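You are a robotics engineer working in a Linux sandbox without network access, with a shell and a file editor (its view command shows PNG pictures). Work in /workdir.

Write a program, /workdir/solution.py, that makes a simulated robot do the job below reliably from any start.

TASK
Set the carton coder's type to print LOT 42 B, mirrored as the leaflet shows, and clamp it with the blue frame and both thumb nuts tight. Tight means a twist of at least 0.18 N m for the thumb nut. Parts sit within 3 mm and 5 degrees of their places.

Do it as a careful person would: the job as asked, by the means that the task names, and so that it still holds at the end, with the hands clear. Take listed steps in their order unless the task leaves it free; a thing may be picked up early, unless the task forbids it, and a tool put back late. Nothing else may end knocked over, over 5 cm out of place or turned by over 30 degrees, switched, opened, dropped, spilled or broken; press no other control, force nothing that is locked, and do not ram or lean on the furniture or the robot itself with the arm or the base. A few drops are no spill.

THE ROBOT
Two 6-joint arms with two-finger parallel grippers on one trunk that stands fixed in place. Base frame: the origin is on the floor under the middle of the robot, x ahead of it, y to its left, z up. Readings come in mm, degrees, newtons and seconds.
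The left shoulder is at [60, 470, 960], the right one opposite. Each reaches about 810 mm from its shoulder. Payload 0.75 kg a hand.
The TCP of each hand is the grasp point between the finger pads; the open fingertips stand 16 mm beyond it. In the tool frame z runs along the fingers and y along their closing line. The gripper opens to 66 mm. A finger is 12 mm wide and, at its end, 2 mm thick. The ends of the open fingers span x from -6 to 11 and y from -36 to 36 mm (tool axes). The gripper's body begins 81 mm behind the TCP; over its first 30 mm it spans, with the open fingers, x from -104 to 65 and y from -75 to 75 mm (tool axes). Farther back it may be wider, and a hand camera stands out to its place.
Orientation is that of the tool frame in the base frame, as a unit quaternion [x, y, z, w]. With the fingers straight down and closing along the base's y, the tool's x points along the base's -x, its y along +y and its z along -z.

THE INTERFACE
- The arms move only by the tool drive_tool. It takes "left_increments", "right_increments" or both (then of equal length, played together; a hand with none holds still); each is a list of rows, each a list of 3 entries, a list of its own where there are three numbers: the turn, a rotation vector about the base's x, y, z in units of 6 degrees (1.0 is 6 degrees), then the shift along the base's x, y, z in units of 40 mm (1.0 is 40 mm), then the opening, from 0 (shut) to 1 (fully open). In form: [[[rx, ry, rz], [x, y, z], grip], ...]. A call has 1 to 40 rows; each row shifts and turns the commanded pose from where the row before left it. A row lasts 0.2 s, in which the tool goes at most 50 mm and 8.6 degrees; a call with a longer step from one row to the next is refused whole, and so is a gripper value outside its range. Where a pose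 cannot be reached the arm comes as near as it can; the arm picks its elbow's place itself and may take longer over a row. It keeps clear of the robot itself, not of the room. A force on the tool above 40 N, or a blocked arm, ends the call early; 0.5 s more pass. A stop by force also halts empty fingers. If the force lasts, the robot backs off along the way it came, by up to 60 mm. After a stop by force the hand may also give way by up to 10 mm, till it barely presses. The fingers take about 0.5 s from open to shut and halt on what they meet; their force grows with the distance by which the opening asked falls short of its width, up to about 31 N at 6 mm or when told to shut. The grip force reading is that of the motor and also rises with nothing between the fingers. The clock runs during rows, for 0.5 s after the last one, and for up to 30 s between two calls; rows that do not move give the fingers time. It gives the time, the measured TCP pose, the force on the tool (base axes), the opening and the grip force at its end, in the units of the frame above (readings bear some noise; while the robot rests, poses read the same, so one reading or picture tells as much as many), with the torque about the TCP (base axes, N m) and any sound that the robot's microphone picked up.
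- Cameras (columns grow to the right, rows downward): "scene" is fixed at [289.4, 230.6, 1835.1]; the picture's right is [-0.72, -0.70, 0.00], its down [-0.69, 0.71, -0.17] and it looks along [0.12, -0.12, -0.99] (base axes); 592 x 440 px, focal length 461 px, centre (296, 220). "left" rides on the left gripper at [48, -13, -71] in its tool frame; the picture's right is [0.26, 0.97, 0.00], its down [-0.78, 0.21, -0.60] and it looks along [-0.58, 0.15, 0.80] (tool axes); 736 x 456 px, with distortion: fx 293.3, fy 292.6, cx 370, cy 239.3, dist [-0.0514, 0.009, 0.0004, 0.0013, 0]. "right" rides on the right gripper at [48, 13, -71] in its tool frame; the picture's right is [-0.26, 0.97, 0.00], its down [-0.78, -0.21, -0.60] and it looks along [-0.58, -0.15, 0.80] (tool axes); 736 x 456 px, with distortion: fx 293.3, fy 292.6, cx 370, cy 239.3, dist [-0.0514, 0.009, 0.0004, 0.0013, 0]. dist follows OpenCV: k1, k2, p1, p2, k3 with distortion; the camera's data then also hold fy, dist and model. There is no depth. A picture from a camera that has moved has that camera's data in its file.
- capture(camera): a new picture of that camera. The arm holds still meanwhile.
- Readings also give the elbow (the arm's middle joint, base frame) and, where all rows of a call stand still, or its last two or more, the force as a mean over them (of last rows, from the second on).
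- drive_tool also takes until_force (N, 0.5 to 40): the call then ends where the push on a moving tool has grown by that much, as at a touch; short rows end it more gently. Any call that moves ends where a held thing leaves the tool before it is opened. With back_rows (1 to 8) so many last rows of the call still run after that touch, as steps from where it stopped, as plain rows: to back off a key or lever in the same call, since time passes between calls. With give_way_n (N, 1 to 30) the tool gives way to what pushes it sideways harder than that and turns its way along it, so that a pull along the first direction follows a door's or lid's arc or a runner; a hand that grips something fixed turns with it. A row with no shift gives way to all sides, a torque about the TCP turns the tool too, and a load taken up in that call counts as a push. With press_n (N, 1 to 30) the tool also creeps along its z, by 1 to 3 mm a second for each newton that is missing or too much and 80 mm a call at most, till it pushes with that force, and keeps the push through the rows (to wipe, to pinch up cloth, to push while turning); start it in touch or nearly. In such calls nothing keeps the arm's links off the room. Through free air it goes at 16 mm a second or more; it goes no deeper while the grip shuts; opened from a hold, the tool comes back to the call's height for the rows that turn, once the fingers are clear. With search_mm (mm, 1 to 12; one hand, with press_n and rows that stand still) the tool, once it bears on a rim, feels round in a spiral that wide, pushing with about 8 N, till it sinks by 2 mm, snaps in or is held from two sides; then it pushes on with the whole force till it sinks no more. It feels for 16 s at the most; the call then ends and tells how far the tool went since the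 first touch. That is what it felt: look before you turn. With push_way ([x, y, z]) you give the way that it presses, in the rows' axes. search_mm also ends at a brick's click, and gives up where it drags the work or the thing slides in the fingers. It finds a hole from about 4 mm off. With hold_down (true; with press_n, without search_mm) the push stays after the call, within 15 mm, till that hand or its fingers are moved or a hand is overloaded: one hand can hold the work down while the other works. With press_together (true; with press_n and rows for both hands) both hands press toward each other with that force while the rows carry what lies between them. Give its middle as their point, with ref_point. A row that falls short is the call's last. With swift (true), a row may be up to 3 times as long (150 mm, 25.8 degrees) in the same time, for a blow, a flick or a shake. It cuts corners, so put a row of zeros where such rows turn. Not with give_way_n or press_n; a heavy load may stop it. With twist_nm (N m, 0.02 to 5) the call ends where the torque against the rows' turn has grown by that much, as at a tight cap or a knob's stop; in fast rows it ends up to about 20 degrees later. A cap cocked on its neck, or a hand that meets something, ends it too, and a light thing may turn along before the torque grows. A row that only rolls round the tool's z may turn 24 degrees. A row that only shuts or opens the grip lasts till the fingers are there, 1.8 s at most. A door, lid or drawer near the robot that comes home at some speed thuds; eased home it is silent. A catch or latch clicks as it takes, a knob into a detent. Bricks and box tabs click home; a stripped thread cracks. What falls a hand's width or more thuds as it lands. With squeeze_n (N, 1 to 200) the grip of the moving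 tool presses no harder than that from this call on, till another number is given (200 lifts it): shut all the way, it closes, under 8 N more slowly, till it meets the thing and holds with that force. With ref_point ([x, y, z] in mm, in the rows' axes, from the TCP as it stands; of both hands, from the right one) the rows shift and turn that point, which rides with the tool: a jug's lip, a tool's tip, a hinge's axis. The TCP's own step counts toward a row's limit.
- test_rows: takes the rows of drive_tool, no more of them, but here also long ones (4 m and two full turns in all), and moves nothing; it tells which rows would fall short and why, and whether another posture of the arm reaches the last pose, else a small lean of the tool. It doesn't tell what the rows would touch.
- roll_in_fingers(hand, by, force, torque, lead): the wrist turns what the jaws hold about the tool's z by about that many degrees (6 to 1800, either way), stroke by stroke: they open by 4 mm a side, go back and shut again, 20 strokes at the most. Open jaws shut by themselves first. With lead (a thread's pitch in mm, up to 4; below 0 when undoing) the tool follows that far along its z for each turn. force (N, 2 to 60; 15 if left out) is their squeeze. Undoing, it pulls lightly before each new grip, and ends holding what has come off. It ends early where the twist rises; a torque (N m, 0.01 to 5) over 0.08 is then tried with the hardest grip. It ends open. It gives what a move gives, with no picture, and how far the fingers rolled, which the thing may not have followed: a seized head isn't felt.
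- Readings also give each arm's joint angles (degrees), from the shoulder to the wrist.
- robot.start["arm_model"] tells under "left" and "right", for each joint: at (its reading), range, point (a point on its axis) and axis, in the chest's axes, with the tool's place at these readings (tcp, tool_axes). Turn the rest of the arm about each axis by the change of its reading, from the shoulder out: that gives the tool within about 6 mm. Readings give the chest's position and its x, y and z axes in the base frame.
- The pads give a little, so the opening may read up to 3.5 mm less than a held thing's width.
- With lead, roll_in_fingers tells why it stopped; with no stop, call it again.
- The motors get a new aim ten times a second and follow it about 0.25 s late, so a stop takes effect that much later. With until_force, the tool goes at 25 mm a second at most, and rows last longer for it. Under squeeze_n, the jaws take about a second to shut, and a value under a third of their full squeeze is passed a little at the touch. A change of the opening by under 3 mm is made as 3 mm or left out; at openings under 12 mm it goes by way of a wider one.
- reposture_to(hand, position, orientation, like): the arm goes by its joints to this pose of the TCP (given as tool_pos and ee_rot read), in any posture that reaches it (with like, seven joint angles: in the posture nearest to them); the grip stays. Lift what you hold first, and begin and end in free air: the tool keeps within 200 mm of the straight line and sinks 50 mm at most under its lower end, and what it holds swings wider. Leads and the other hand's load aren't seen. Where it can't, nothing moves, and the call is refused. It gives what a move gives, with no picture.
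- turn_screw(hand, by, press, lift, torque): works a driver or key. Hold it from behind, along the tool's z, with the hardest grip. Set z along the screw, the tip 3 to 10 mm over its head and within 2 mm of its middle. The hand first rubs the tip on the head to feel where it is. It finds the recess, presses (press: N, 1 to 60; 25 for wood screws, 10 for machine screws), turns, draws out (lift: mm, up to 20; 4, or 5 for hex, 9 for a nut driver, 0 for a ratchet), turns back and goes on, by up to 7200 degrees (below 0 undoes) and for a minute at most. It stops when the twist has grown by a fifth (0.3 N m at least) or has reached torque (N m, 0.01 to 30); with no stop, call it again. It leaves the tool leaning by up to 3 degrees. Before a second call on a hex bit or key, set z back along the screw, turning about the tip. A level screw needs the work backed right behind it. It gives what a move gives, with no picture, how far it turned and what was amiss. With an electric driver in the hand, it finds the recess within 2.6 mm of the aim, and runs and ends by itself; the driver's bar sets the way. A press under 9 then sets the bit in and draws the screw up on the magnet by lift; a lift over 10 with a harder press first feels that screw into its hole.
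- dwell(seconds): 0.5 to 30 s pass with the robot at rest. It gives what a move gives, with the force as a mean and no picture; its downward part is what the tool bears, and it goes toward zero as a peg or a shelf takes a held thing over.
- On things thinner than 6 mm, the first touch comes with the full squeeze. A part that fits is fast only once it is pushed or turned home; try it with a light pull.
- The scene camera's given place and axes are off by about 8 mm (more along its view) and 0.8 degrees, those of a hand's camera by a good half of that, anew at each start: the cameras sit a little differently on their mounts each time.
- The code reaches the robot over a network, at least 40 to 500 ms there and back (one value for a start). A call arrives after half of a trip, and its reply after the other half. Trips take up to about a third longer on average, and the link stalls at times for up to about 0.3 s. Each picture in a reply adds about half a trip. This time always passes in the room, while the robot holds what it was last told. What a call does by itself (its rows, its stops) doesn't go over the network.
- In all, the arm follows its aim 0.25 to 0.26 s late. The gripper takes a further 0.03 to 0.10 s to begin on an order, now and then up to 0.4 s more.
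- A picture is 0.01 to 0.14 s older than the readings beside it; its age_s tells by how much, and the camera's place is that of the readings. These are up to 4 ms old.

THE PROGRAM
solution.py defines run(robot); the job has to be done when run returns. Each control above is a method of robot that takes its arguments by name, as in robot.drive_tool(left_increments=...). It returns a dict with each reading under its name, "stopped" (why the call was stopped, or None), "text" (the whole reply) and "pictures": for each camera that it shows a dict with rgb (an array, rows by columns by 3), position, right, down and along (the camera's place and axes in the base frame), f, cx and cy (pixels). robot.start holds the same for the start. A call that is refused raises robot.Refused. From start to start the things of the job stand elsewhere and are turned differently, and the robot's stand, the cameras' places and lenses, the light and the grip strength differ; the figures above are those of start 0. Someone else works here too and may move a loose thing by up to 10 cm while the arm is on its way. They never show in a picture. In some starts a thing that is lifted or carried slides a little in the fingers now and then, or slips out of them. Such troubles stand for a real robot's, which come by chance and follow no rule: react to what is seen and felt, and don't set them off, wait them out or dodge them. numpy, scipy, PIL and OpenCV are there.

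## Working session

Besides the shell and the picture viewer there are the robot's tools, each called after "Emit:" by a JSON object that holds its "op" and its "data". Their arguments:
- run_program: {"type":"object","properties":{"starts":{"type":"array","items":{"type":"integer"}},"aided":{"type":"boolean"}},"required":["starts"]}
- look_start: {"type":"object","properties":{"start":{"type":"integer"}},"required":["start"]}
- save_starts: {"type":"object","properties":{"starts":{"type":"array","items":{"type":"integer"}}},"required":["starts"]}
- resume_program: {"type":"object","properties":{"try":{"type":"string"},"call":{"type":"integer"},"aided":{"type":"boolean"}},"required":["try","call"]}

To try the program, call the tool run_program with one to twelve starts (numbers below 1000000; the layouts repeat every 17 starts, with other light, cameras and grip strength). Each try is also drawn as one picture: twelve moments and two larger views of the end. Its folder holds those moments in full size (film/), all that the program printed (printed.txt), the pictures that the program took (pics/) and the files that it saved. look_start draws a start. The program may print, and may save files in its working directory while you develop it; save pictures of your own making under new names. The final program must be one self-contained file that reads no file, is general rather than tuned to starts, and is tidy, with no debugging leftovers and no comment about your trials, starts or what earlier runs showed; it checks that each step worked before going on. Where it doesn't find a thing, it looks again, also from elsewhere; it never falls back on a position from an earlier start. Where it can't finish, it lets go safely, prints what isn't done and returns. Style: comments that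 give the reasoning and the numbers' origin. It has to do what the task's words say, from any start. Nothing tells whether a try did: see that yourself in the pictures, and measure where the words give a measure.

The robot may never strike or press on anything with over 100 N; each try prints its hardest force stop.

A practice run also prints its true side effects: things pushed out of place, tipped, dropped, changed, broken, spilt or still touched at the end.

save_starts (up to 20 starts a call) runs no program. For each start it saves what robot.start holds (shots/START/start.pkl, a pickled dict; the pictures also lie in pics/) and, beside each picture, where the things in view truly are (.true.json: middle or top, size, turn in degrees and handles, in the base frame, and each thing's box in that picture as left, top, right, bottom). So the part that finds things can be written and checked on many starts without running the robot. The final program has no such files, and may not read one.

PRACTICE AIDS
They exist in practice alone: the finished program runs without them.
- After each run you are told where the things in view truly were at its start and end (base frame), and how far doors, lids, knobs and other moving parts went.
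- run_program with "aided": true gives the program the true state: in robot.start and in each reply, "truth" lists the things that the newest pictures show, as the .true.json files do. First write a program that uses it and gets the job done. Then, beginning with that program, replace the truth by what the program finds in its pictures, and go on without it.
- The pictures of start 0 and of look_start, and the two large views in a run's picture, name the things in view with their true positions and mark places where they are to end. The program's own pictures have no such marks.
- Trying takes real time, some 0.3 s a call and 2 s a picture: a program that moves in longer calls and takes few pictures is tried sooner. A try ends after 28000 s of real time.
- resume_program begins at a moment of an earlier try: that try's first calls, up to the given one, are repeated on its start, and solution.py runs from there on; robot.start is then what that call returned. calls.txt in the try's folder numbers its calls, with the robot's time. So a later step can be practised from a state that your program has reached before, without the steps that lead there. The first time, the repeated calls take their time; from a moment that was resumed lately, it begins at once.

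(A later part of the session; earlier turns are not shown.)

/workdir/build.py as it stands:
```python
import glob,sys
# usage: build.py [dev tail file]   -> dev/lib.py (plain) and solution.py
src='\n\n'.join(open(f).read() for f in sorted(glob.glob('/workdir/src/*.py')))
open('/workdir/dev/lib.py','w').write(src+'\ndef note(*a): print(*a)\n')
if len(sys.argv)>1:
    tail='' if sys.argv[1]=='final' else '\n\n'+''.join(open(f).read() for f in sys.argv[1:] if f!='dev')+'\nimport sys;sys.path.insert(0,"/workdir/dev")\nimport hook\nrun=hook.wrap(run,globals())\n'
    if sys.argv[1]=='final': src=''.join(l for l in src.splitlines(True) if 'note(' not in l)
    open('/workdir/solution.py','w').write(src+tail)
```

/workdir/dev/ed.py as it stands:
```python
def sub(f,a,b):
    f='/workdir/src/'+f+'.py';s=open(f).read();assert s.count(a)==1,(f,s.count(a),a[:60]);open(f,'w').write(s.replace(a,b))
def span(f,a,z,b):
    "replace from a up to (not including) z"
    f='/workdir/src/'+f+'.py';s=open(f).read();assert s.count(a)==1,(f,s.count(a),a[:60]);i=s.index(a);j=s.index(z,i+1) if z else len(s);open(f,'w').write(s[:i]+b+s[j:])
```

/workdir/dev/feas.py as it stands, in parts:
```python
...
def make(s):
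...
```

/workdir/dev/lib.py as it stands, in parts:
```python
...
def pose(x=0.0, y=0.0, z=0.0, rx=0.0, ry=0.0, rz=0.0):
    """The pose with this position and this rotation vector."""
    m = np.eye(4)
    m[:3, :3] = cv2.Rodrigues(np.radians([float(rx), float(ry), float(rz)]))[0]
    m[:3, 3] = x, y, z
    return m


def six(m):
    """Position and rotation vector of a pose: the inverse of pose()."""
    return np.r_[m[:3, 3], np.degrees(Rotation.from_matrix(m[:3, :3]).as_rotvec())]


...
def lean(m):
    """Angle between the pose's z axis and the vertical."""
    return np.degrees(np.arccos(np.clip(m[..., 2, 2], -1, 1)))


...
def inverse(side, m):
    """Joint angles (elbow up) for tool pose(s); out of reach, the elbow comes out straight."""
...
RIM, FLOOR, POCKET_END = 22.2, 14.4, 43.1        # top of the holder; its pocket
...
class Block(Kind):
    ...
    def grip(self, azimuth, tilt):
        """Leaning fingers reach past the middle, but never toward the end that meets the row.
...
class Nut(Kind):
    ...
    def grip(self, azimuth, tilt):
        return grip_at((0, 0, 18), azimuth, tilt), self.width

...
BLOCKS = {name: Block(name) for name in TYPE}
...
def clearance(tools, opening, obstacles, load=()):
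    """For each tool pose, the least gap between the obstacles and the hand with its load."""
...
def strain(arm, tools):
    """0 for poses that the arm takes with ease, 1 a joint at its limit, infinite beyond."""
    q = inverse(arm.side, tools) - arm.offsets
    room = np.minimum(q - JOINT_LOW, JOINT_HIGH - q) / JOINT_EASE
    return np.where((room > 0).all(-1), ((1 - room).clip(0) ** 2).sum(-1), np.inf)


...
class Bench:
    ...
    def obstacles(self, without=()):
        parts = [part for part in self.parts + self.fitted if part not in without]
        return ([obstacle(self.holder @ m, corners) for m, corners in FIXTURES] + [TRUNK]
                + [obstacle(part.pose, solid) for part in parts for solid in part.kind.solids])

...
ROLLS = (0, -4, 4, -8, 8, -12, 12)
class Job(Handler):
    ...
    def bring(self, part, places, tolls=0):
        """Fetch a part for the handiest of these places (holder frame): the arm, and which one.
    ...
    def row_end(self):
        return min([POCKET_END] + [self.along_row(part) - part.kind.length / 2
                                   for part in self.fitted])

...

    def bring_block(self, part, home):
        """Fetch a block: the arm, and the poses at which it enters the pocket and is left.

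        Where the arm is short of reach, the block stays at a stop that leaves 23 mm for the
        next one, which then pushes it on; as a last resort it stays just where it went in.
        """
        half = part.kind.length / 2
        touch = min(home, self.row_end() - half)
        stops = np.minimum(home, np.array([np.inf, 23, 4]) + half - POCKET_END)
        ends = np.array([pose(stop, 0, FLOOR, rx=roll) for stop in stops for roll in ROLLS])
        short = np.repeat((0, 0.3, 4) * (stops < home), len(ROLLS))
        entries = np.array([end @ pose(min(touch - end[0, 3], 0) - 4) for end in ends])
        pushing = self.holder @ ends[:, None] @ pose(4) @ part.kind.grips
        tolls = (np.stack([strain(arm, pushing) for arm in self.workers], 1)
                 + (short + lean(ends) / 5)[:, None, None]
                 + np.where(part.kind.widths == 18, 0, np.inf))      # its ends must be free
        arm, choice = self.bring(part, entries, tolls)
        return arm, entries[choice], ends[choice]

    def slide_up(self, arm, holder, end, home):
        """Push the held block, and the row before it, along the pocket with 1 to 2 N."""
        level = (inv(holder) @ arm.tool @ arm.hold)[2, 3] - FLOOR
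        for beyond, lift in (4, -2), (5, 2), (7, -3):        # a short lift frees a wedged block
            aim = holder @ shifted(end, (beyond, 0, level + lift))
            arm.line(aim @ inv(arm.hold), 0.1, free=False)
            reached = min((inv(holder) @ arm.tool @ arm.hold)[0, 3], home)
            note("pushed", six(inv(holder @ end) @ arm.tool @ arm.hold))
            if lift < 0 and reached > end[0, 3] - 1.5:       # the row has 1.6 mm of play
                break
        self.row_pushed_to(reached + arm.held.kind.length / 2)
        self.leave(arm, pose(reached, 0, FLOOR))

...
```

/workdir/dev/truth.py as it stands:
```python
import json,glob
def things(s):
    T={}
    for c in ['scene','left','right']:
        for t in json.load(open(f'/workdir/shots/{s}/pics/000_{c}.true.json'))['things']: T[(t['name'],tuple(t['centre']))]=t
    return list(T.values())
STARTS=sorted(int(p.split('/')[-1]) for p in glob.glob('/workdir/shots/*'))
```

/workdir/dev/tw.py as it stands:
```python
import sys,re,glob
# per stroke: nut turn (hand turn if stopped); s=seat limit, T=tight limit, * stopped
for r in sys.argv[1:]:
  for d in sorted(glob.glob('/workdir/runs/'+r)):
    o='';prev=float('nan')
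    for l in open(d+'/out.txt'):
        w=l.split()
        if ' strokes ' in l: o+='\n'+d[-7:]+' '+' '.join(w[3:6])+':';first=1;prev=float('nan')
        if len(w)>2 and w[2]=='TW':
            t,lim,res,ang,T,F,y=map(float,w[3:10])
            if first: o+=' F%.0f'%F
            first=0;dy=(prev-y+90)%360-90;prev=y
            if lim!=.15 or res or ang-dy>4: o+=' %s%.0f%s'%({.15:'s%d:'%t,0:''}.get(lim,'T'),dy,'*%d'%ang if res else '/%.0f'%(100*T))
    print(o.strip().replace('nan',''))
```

```bash
cd /workdir && cat > tmp/f112.py <<'E'
import sys;sys.path.insert(0,'dev')
from feas import *
np.set_printoptions(suppress=True,precision=1,linewidth=200)
j=make(112);print(six(j.holder),[(p.kind.name,p.middle) for p in j.parts])
a=j.arms[0]
for name,x in (('LOT',-25),('LOT',-17),('4',-35),('4',-27),('B',-38),('B',-30)):
  k=BLOCKS[name]
  for tilt in (37.5,45,52.5,60):
    g=k.grip(0,tilt)[0]
    T=np.array([j.holder@pose(x,0,FLOOR,rx=r)@g for r in (0,-6,6,-12,12)])
    print(name,x,tilt,'elbow',inverse('left',T)[:,2],'wrist',inverse('left',T)[:,4],'lean',180-lean(T),'gap',clearance(T,31,j.obstacles()),clearance(T@pose(z=-5),31,j.obstacles()))
E
python3 tmp/f112.py
```

```text
[635.5 -46.3 756.    0.    0.  -57. ] [('B', array([337.,  91., 770.])), ('2', array([472., 233., 770.])), ('4', array([542., 120., 770.])), ('LOT', array([ 561., -125.,  775.])), ('frame', array([ 649., -251.,  771.])), ('nut', array([ 518., -199.,  768.])), ('nut', array([501.,  61., 768.])), ('A', array([401., 100., 778.])), ('1', array([463.,   3., 778.])), ('7', array([512., -74., 778.]))]
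LOT -25 37.5 elbow [11.2 11.2 11.2 11.2 11.2] wrist [54.4 56.7 52.1 59.2 50. ] lean [37.5 37.9 37.9 39.1 39.1] gap [4.1 2.3 2.3 0.4 0.4] [8.  6.2 6.2 4.2 4.2]
LOT -25 45 elbow [22.4 11.2 30.4 11.2 35.4] wrist [40.8 48.6 34.2 51.2 29.2] lean [45.  45.3 45.3 46.2 46.2] gap [-0.7 -2.6  0.8 -4.5  0. ] [ 2.8  1.1  4.3 -0.5  3.5]
LOT -25 52.5 elbow [39.7 35.2 43.3 29.2 46.2] wrist [25.7 31.  20.6 36.6 15.8] lean [52.5 52.7 52.7 53.5 53.5] gap [-23.1 -24.8 -21.5 -26.1 -20.1] [-19.9 -21.3 -18.4 -22.3 -17. ]
LOT -25 60 elbow [47.7 44.8 50.2 41.4 52.3] wrist [18.9 23.3 14.4 27.7 10.1] lean [60.  60.2 60.2 60.7 60.7] gap [-33.5 -33.7 -33.6 -33.9 -33.8] [-31.4 -31.3 -31.6 -31.3 -32.1]
LOT -17 37.5 elbow [11.2 11.2 11.2 11.2 11.2] wrist [54.3 56.7 52.1 59.1 50.1] lean [37.5 37.9 37.9 39.1 39.1] gap [4.1 2.3 2.3 0.4 0.4] [8.  6.2 6.2 4.2 4.2]
LOT -17 45 elbow [11.2 11.2 17.2 11.2 27. ] wrist [46.  48.5 40.7 51.1 33.4] lean [45.  45.3 45.3 46.2 46.2] gap [-0.7 -2.7  0.8 -5.1  0. ] [ 2.8  0.8  4.3 -1.4  3.5]
LOT -17 52.5 elbow [33.2 27.1 37.7 12.4 41.1] wrist [28.2 34.  23.  42.7 18.2] lean [52.5 52.7 52.7 53.5 53.5] gap [-23.1 -25.  -21.5 -27.1 -20.1] [-20.1 -22.  -18.4 -23.9 -17.1]
LOT -17 60 elbow [42.9 39.6 45.7 35.5 48. ] wrist [19.6 24.1 15.1 28.7 10.5] lean [60.  60.2 60.2 60.7 60.7] gap [-37.4 -35.7 -37.6 -33.9 -37.8] [-35.4 -35.3 -35.6 -35.3 -36.1]
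4 -35 37.5 elbow [11.2 11.2 11.2 11.2 25.6] wrist [54.4 56.8 52.2 59.3 42.8] lean [37.5 37.9 37.9 39.1 39.1] gap [4.1 2.3 2.3 0.4 0.4] [8.  6.2 6.2 4.2 4.2]
4 -35 45 elbow [34.4 27.6 39.2 11.2 42.9] wrist [35.3 41.4 30.  51.3 25.4] lean [45.  45.3 45.3 46.2 46.2] gap [-0.4 -1.8  1.1 -2.9  0. ] [3.6 2.3 5.1 1.2 3.5]
4 -35 52.5 elbow [46.2 42.6 49.2 38.1 51.8] wrist [23.4 28.6 18.3 33.8 13.4] lean [52.5 52.7 52.7 53.5 53.5] gap [-21.4 -22.2 -20.2 -22.5 -18.7] [-16.7 -17.6 -15.6 -18.1 -14.2]
4 -35 60 elbow [53.  50.4 55.2 47.4 57.1] wrist [18.5 22.8 14.2 27.1 10.2] lean [60.  60.2 60.2 60.7 60.7] gap [-27.7 -27.9 -27.7 -28.8 -27.8] [-23.6 -23.8 -23.7 -24.7 -23.8]
4 -27 37.5 elbow [11.2 11.2 11.2 11.2 11.2] wrist [54.4 56.8 52.1 59.2 50. ] lean [37.5 37.9 37.9 39.1 39.1] gap [4.1 2.3 2.3 0.4 0.4] [8.  6.2 6.2 4.2 4.2]
4 -27 45 elbow [25.6 11.2 32.4 11.2 37. ] wrist [39.3 48.6 33.3 51.2 28.4] lean [45.  45.3 45.3 46.2 46.2] gap [-0.7 -2.5  0.8 -4.2  0. ] [ 2.8  1.3  4.3 -0.2  3.5]
4 -27 52.5 elbow [41.1 36.8 44.6 31.3 47.4] wrist [25.2 30.4 20.1 35.9 15.3] lean [52.5 52.7 52.7 53.5 53.5] gap [-23.1 -24.5 -21.5 -25.6 -20.1] [-19.7 -20.9 -18.3 -21.7 -16.8]
4 -27 60 elbow [48.9 46.  51.3 42.7 53.3] wrist [18.7 23.2 14.4 27.5 10.1] lean [60.  60.2 60.2 60.7 60.7] gap [-32.5 -32.7 -32.6 -32.9 -32.8] [-30.4 -30.3 -30.6 -30.3 -31.1]
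B -38 37.5 elbow [11.2 11.2 21.  11.2 29.5] wrist [54.5 56.9 47.3 59.4 40.8] lean [37.5 37.9 37.9 39.1 39.1] gap [4.1 2.3 2.3 0.4 0.4] [8.  6.2 6.2 4.2 4.2]
B -38 45 elbow [36.9 31.  41.3 21.3 44.8] wrist [34.2 40.  29.  47.1 24.5] lean [45.  45.3 45.3 46.2 46.2] gap [ 0.  -1.3  1.5 -2.3  0. ] [4.3 3.  5.5 1.9 3.5]
B -38 52.5 elbow [47.9 44.4 50.9 40.3 53.3] wrist [22.8 28.  17.7 33.1 12.8] lean [52.5 52.7 52.7 53.5 53.5] gap [-19.7 -20.4 -18.6 -20.6 -17.3] [-14.8 -15.6 -13.7 -16.  -12.5]
B -38 60 elbow [54.4 51.9 56.6 49.1 58.5] wrist [18.4 22.7 14.2 26.9 10.4] lean [60.  60.2 60.2 60.7 60.7] gap [-25.2 -26.1 -24.9 -26.7 -25. ] [-20.7 -21.8 -20.8 -22.9 -20.8]
B -30 37.5 elbow [11.2 11.2 11.2 11.2 11.2] wrist [54.4 56.8 52.1 59.2 50. ] lean [37.5 37.9 37.9 39.1 39.1] gap [4.1 2.3 2.3 0.4 0.4] [8.  6.2 6.2 4.2 4.2]
B -30 45 elbow [29.4 19.3 35.2 11.2 39.4] wrist [37.6 45.  31.9 51.3 27.2] lean [45.  45.3 45.3 46.2 46.2] gap [-0.7 -2.3  0.8 -3.8  0. ] [2.9 1.6 4.5 0.3 3.5]
B -30 52.5 elbow [43.1 39.1 46.4 34.1 49.1] wrist [24.5 29.6 19.4 35.  14.5] lean [52.5 52.7 52.7 53.5 53.5] gap [-22.8 -23.9 -21.4 -24.6 -19.9] [-19.1 -20.1 -17.7 -20.7 -16.1]
B -30 60 elbow [50.5 47.7 52.8 44.6 54.8] wrist [18.6 23.  14.3 27.3 10.1] lean [60.  60.2 60.2 60.7 60.7] gap [-31.  -31.2 -31.1 -31.4 -31.3] [-28.3 -28.2 -28.4 -28.2 -28.6]
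```

```bash
cd /workdir && python3 - <<'E'
import sys;sys.path.insert(0,'dev')
from ed import *
span('g_job','    def bring_block(','    def slide_up','''    def bring_block(self, part, home):
        """Fetch a block: the arm, and the poses at which it enters the pocket and is left.

        Where the arm is short of reach, the block stays at a stop that leaves 23 mm for the
        next one, which then pushes it on.  As a last resort it stays where it went in; only
        there, away from the row, can it be held by its ends instead of its 18 mm flanks.
        """
        half = part.kind.length / 2
        touch = min(home, self.row_end() - half)
        stops = np.minimum(home, np.array([np.inf, 23, 4]) + half - POCKET_END)
        ends = np.array([pose(stop, 0, FLOOR, rx=roll) for stop in stops for roll in ROLLS])
        entries = np.array([end @ pose(min(touch - end[0, 3], 0) - 4) for end in ends])
        pushing = self.holder @ ends[:, None] @ pose(4) @ part.kind.grips
        flanks = np.where(part.kind.widths == 18, 0, np.inf)
        tolls = (np.stack([strain(arm, pushing) for arm in self.workers], 1)
                 + np.repeat([flanks, flanks + 0.3, 4 + flanks.clip(0, 1)], len(ROLLS), 0)[:, None]
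                 + lean(ends)[:, None, None] / 5)
        arm, choice = self.bring(part, entries, tolls)
        return arm, entries[choice], ends[choice]

''')
E
python3 build.py; time python3 dev/feas.py 112 10 13 95 2>&1 | tail -30
```

```text
112: r22r45< PUSHr45,l-7r45< PUSHr45,l0r45< PUSHr45,l0l-52sR!0.5 r22l0l45O!0.8 r45 [r45/30] r45 [l45/45] 
10: r0l37<!0.6 l37< l37 l30 r15l37!1.1 r30 [r30/45] r30 [l22/60] 
13: l45< l37< l37 l7l30 l37o r30 [r22/45] l15 [l22/90] 
95: r-7r22 l15r37 l37R l30R r30 l37 [r15/90] l-15 [l22/90] 
real	0m27.192s
user	0m50.525s
sys	0m0.199s
```

```bash
cd /workdir && python3 build.py dev
```

```text
(no output)
```

Emit:
{"op": "run_program", "data": {"starts": [112,78], "aided": true}}

```text
start 112: the program ran to its end; ended at 2490 s after 1163 calls; force stops 0; side effects: none; picture: runs/051_start112/film.png
truly, at the start (base frame, mm): letter b type block middle [337.0, 91.0, 770.0], turned 149.0 degrees; figure two type block middle [472.0, 233.0, 770.0], turned 97.0 degrees; figure four type block middle [542.0, 120.0, 770.0], turned -117.0 degrees; word lot type block middle [561.0, -125.0, 775.0], turned 162.0 degrees; clamp frame middle [649.0, -251.0, 771.0], turned -29.0 degrees; thumb nut middle [518.0, -199.0, 768.0], turned -78.0 degrees; thumb nut middle [501.0, 61.0, 768.0], turned -13.0 degrees; letter a type block middle [401.0, 100.0, 778.0], turned -58.0 degrees; figure one type block middle [463.0, 3.0, 778.0], turned -58.0 degrees; type board middle [455.0, 16.0, 760.0], turned -58.0 degrees; marker cap middle [587.0, 226.0, 764.0], turned 41.0 degrees; figure seven type block middle [512.0, -74.0, 778.0], turned -58.0 degrees; marker pen middle [622.0, 187.0, 765.0], turned 41.0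 degrees; type holder middle [660.0, -84.0, 778.0], turned -57.0 degrees; packing slip middle [678.0, 328.0, 757.0], turned 117.0 degrees; packing slip middle [754.0, 175.0, 757.0], turned 128.0 degrees
truly, at the end (base frame, mm): letter b type block middle [618.0, -17.0, 784.0], turned -57.0 degrees; figure two type block middle [626.0, -31.0, 784.0], turned -57.0 degrees; figure four type block middle [635.0, -44.0, 784.0], turned -57.0 degrees; word lot type block middle [649.0, -66.0, 784.0], turned -57.0 degrees; clamp frame middle [637.0, -46.0, 781.0], turned 123.0 degrees; thumb nut middle [598.0, 13.0, 796.0], turned 151.0 degrees; thumb nut middle [674.0, -105.0, 796.0], turned -150.0 degrees
truly, parts that move: rear open box tuck flap turns from 10 (shut) to 80 (open) degrees: 62 at the start, 62 to 62 on the way, 62 at the end; rear open box lid turns from 0 (shut) to 115 (open) degrees: 115 at the start, 115 to 115 on the way, 115 at the end; rear open box left dust flap turns from 0 (shut) to 150 (open) degrees: 112 at the start, 112 to 112 on the way, 112 at the end; rear open box right dust flap turns from 0 (shut) to 150 (open) degrees: 112 at the start, 112 to 112 on the way, 112 at the end
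Trying again: the LOT is not where it was
Trying again: the jaws shut to 0 mm, which is not the frame
Trying again: the left arm refused a move: row 4 steps farther than a row can; nothing moved

start 78: the program ran to its end; ended at 2733 s after 1215 calls; force stops 0; side effects: none; picture: runs/051_start78/film.png
truly, at the start (base frame, mm): letter b type block middle [337.0, 91.0, 770.0], turned 149.0 degrees; figure two type block middle [472.0, 233.0, 770.0], turned 97.0 degrees; figure four type block middle [542.0, 120.0, 770.0], turned -117.0 degrees; word lot type block middle [561.0, -126.0, 776.0], turned 162.0 degrees; clamp frame middle [649.0, -251.0, 772.0], turned -29.0 degrees; thumb nut middle [518.0, -200.0, 769.0], turned -79.0 degrees; thumb nut middle [501.0, 61.0, 769.0], turned -13.0 degrees; letter a type block middle [401.0, 100.0, 778.0], turned -58.0 degrees; figure one type block middle [463.0, 3.0, 778.0], turned -58.0 degrees; type board middle [455.0, 16.0, 761.0], turned -58.0 degrees; figure seven type block middle [512.0, -74.0, 778.0], turned -58.0 degrees
truly, at the end (base frame, mm): letter b type block middle [618.0, -18.0, 784.0], turned -57.0 degrees; figure two type block middle [627.0, -32.0, 784.0], turned -57.0 degrees; figure four type block middle [635.0, -45.0, 784.0], turned -57.0 degrees; word lot type block middle [649.0, -67.0, 784.0], turned -57.0 degrees; clamp frame middle [637.0, -47.0, 781.0], turned -57.0 degrees; thumb nut middle [674.0, -105.0, 796.0], turned 99.0 degrees; thumb nut middle [598.0, 12.0, 796.0], turned 170.0 degrees
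truly, parts that move: rear open box tuck flap turns from 10 (shut) to 80 (open) degrees: 62 at the start, 62 to 62 on the way, 62 at the end; rear open box lid turns from 0 (shut) to 115 (open) degrees: 115 at the start, 115 to 115 on the way, 115 at the end; rear open box right dust flap turns from 0 (shut) to 150 (open) degrees: 112 at the start, 112 to 112 on the way, 112 at the end
Trying again: the right arm halted: stopped in row 7 (right hand): the held thing left the tool; the commanded pose is now the measured one
Trying again: the left arm halted: stopped in row 6 (left hand): the held thing left the tool; the commanded pose is now the measured one
Trying again: the left arm refused a move: row 4 steps farther than a row can; nothing moved
```

```bash
cd /workdir && for r in 112 78; do echo == $r; grep -E "plan|TROUBLE|made room|entry|pushed|far off|strokes|seat" runs/051_start$r/out.txt | cut -c1-130 | awk '/seat/{n++; last=$0; next} {if(n)print "   seats:",n,last; n=0; print}'; done; python3 dev/tw.py '051*' | cut -c1-250
```

```text
== 112
[74 192s] plan LOT right 2 22.50 0.06 11.00 7.18
[76 201s] TROUBLE the LOT is not where it was
[101 243s] plan LOT right 2 7.50 0.03 10.85 7.18
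[119 280s] plan LOT right 1 45.00 0.67 7.18 7.18
[127 299s] entry -24.90 -20.90 24.90 4.00 -22.80
   seats: 2 [133 310s] seat [ 1.19  1.8   0.46  0.47  0.02 -0.01] 35.30
[134 312s] pushed [-0.56  0.9   0.27  0.03  0.2   0.22]
[141 321s] far off [1.17 0.8  7.01]
[147 336s] made room right 45.00 [-4.48 -0.13  2.69]
[152 346s] plan 4 left 3 -15.00 0.06 10.70 6.97
[168 380s] plan 4 right 1 45.00 0.67 6.97 6.97
[176 398s] entry -35.10 -31.10 -1.30 4.00 -33.00
   seats: 3 [184 423s] seat [ 1.17  1.4   0.19  0.36 -0.14 -0.16] 14.90
[185 424s] pushed [-0.    0.43  0.03  0.39 -0.1   0.39]
[202 449s] made room right 45.00 [-4.68  0.03  2.52]
[207 456s] plan 2 left 0 0.00 0.00 10.64 6.99
[223 491s] plan 2 right 1 45.00 0.67 6.99 6.99
[231 512s] entry -35.80 -31.80 -16.60 4.00 -33.70
   seats: 2 [238 534s] seat [-0.69  1.5  -0.89  0.62  0.04  0.3 ] 13.60
[239 536s] pushed [-2.58  1.43 -0.94  0.62  0.04  0.7 ]
[240 538s] pushed [ 1.03  0.01  2.64  0.34 -0.    0.74]
[241 540s] pushed [ 4.14  0.12 -0.9   0.37 -0.01  0.3 ]
[258 580s] made room right 45.00 [-2.39 -0.21  1.9 ]
[266 598s] plan B left 0 0.00 0.00 12.08 5.50
[281 631s] plan B left 6 -52.50 3.44 6.64 5.50
[288 648s] entry -36.70 -32.70 -32.70 8.00 -32.20
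   seats: 2 [294 659s] seat [ 1.94  1.31  2.06  0.26 -0.6   0.18] 17.10
[295 661s] pushed [ 2.84  1.4   2.   -0.08  0.3   0.01]
[306 681s] plan frame right 1 30.00 0.52 14.44 3.50
[311 691s] TROUBLE the jaws shut to 0 mm, which is not the frame
[330 718s] plan frame right 1 -37.50 0.93 14.72 3.50
[345 752s] plan frame left 0 -15.00 0.30 10.60 3.50
[361 785s] plan frame left 17 45.00 3.01 4.51 3.50
   seats: 4 [375 816s] seat [-1.21 -0.47  0.11  0.1   0.46 -0.  ] 35.00
[384 834s] plan nut right 0 45.00 0.68 0.69 0.69
   seats: 18 [418 930s] seat [ 0.74  0.28  1.94  0.24 -0.28 -0.  ] 24.20
[426 939s] strokes right -45.00 30 4.54
[836 1796s] plan nut right 0 45.00 0.64 0.88 0.67
   seats: 2 [848 1818s] seat [ 1.11 -1.6   1.7  -0.09 -0.69 -0.04] 24.20
[857 1835s] strokes left 45.00 45 2.98
[864 1851s] TROUBLE the left arm refused a move: row 4 steps farther than a row can; nothing moved
[871 1860s] strokes left -45.00 45 3.75
== 78
[76 200s] plan LOT right 2 22.50 0.07 11.00 7.18
[95 252s] plan LOT right 1 45.00 0.67 7.18 7.18
[104 273s] entry -24.90 -20.90 24.90 4.00 -22.80
   seats: 2 [110 286s] seat [ 1.43  1.44  0.24  0.6   0.19 -0.23] 35.40
[111 288s] pushed [-0.77  1.48  0.22  0.64  0.42  0.14]
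[122 311s] made room right 45.00 [-5.47  0.38  4.43]
[127 322s] plan 4 left 3 -7.50 0.07 10.62 6.97
[143 358s] plan 4 right 1 45.00 1.24 6.97 6.97
[153 381s] entry -35.10 -31.10 -1.30 4.00 -33.00
   seats: 2 [160 406s] seat [ 0.52  1.3  -0.51  0.38  0.05 -0.08] 15.00
[161 408s] pushed [-1.19  1.06 -0.5   0.52  0.19  0.51]
[168 417s] far off [2.84 0.07 6.89]
[177 431s] made room right 45.00 [-5.59 -0.18  2.28]
[182 438s] plan 2 left 1 0.00 0.00 10.62 6.99
[198 477s] plan 2 right 1 45.00 1.58 6.99 6.99
[206 497s] entry -35.80 -31.80 -16.60 4.00 -33.70
[207 500s] TROUBLE the right arm halted: stopped in row 7 (right hand): the held thing left the tool; the commanded pose is now th
[235 552s] plan 2 left 0 60.00 0.78 11.91 6.99
[254 597s] plan 2 right 1 45.00 0.67 6.99 6.99
[263 623s] entry -35.80 -31.80 -16.60 4.00 -33.70
   seats: 2 [270 646s] seat [ 1.82  1.38  0.46  0.38 -0.21 -0.25] 13.60
[271 648s] pushed [ 0.68  0.61  0.18  0.41 -0.21  0.4 ]
[286 670s] made room right 45.00 [-5.83 -0.06  1.84]
[291 677s] plan B left 0 0.00 0.00 12.08 6.54
[307 718s] plan B left 6 -52.50 3.44 6.64 6.54
[313 735s] TROUBLE the left arm halted: stopped in row 6 (left hand): the held thing left the tool; the commanded pose is now the 
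[332 773s] plan B left 0 52.50 0.86 12.90 6.54
[351 818s] plan B left 6 -52.50 3.59 6.64 6.54
[358 839s] entry -36.70 -32.70 -32.70 8.00 -32.20
   seats: 2 [364 852s] seat [ 2.11  1.03  1.27  0.11 -0.4   0.08] 17.10
[365 854s] pushed [ 2.9   1.32  1.16 -0.09  0.11  0.11]
[378 878s] plan frame right 1 30.00 0.40 14.44 4.31
[394 918s] plan frame left 1 -15.00 0.30 10.60 4.31
[410 953s] plan frame left 17 45.00 3.01 4.51 4.31
   seats: 4 [424 983s] seat [-0.83 -0.4  -0.19  0.22  0.26  0.12] 34.90
[435 1003s] plan nut right 0 45.00 0.63 0.68 0.68
   seats: 2 [449 1042s] seat [-0.11  0.92  0.33 -0.14  0.24  0.66] 24.60
[457 1051s] strokes right -45.00 30 4.48
[840 1893s] plan nut left 0 67.50 0.60 5.36 0.67
[860 1939s] plan nut left 0 -30.00 0.44 3.68 0.67
[878 1980s] plan nut left 0 45.00 0.64 0.67 0.67
   seats: 4 [893 2017s] seat [ 0.19  0.45  0.7  -0.18  0.08  0.06] 24.80
[901 2027s] strokes left 45.00 45 2.99
[909 2046s] TROUBLE the left arm refused a move: row 4 steps farther than a row can; nothing moved
[916 2055s] strokes left -45.00 45 3.76
tart112 right -45.00 30: F33 s2200:22*22 s2222:4*22 10/28 14/49 1/43 1/27 1/43 0/46 1/19 0/36 1/48 T1/32 0/12 1/35 0/50 0/20 1/24 0/47 T1*23 0/17 1/24 0/26 0/24 1/15 0/33
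tart112 left 45.00 45:
tart112 left -45.00 45: F33 s2112:16/14 s2141:6*5 s2146:5*6 12/31 8/29 5/37 14/46 5/31 6/49 1/14 0/25 1/42 T0*1 0/18 1/22 0/43 0/21 0/21 1/41
start78 right -45.00 30: F33 s2217:2*15 s2234:1*17 2/25 4/30 2/42 10/36 2/31 6/32 0/30 2/40 1/38 T-1*15 1/28 1/42 1/35 0/29 1/48 1/39
start78 left 45.00 45:
start78 left -45.00 45: F33 s2112:16/16 s2143:7*8 s2168:1*1 s2170:3*2 17/50 8/19 7/51 5/37 0/15 0/28 1/26 0/8 0/20 T0*4 5/42 0/30 0/19 1/43 0/22 0/25
```

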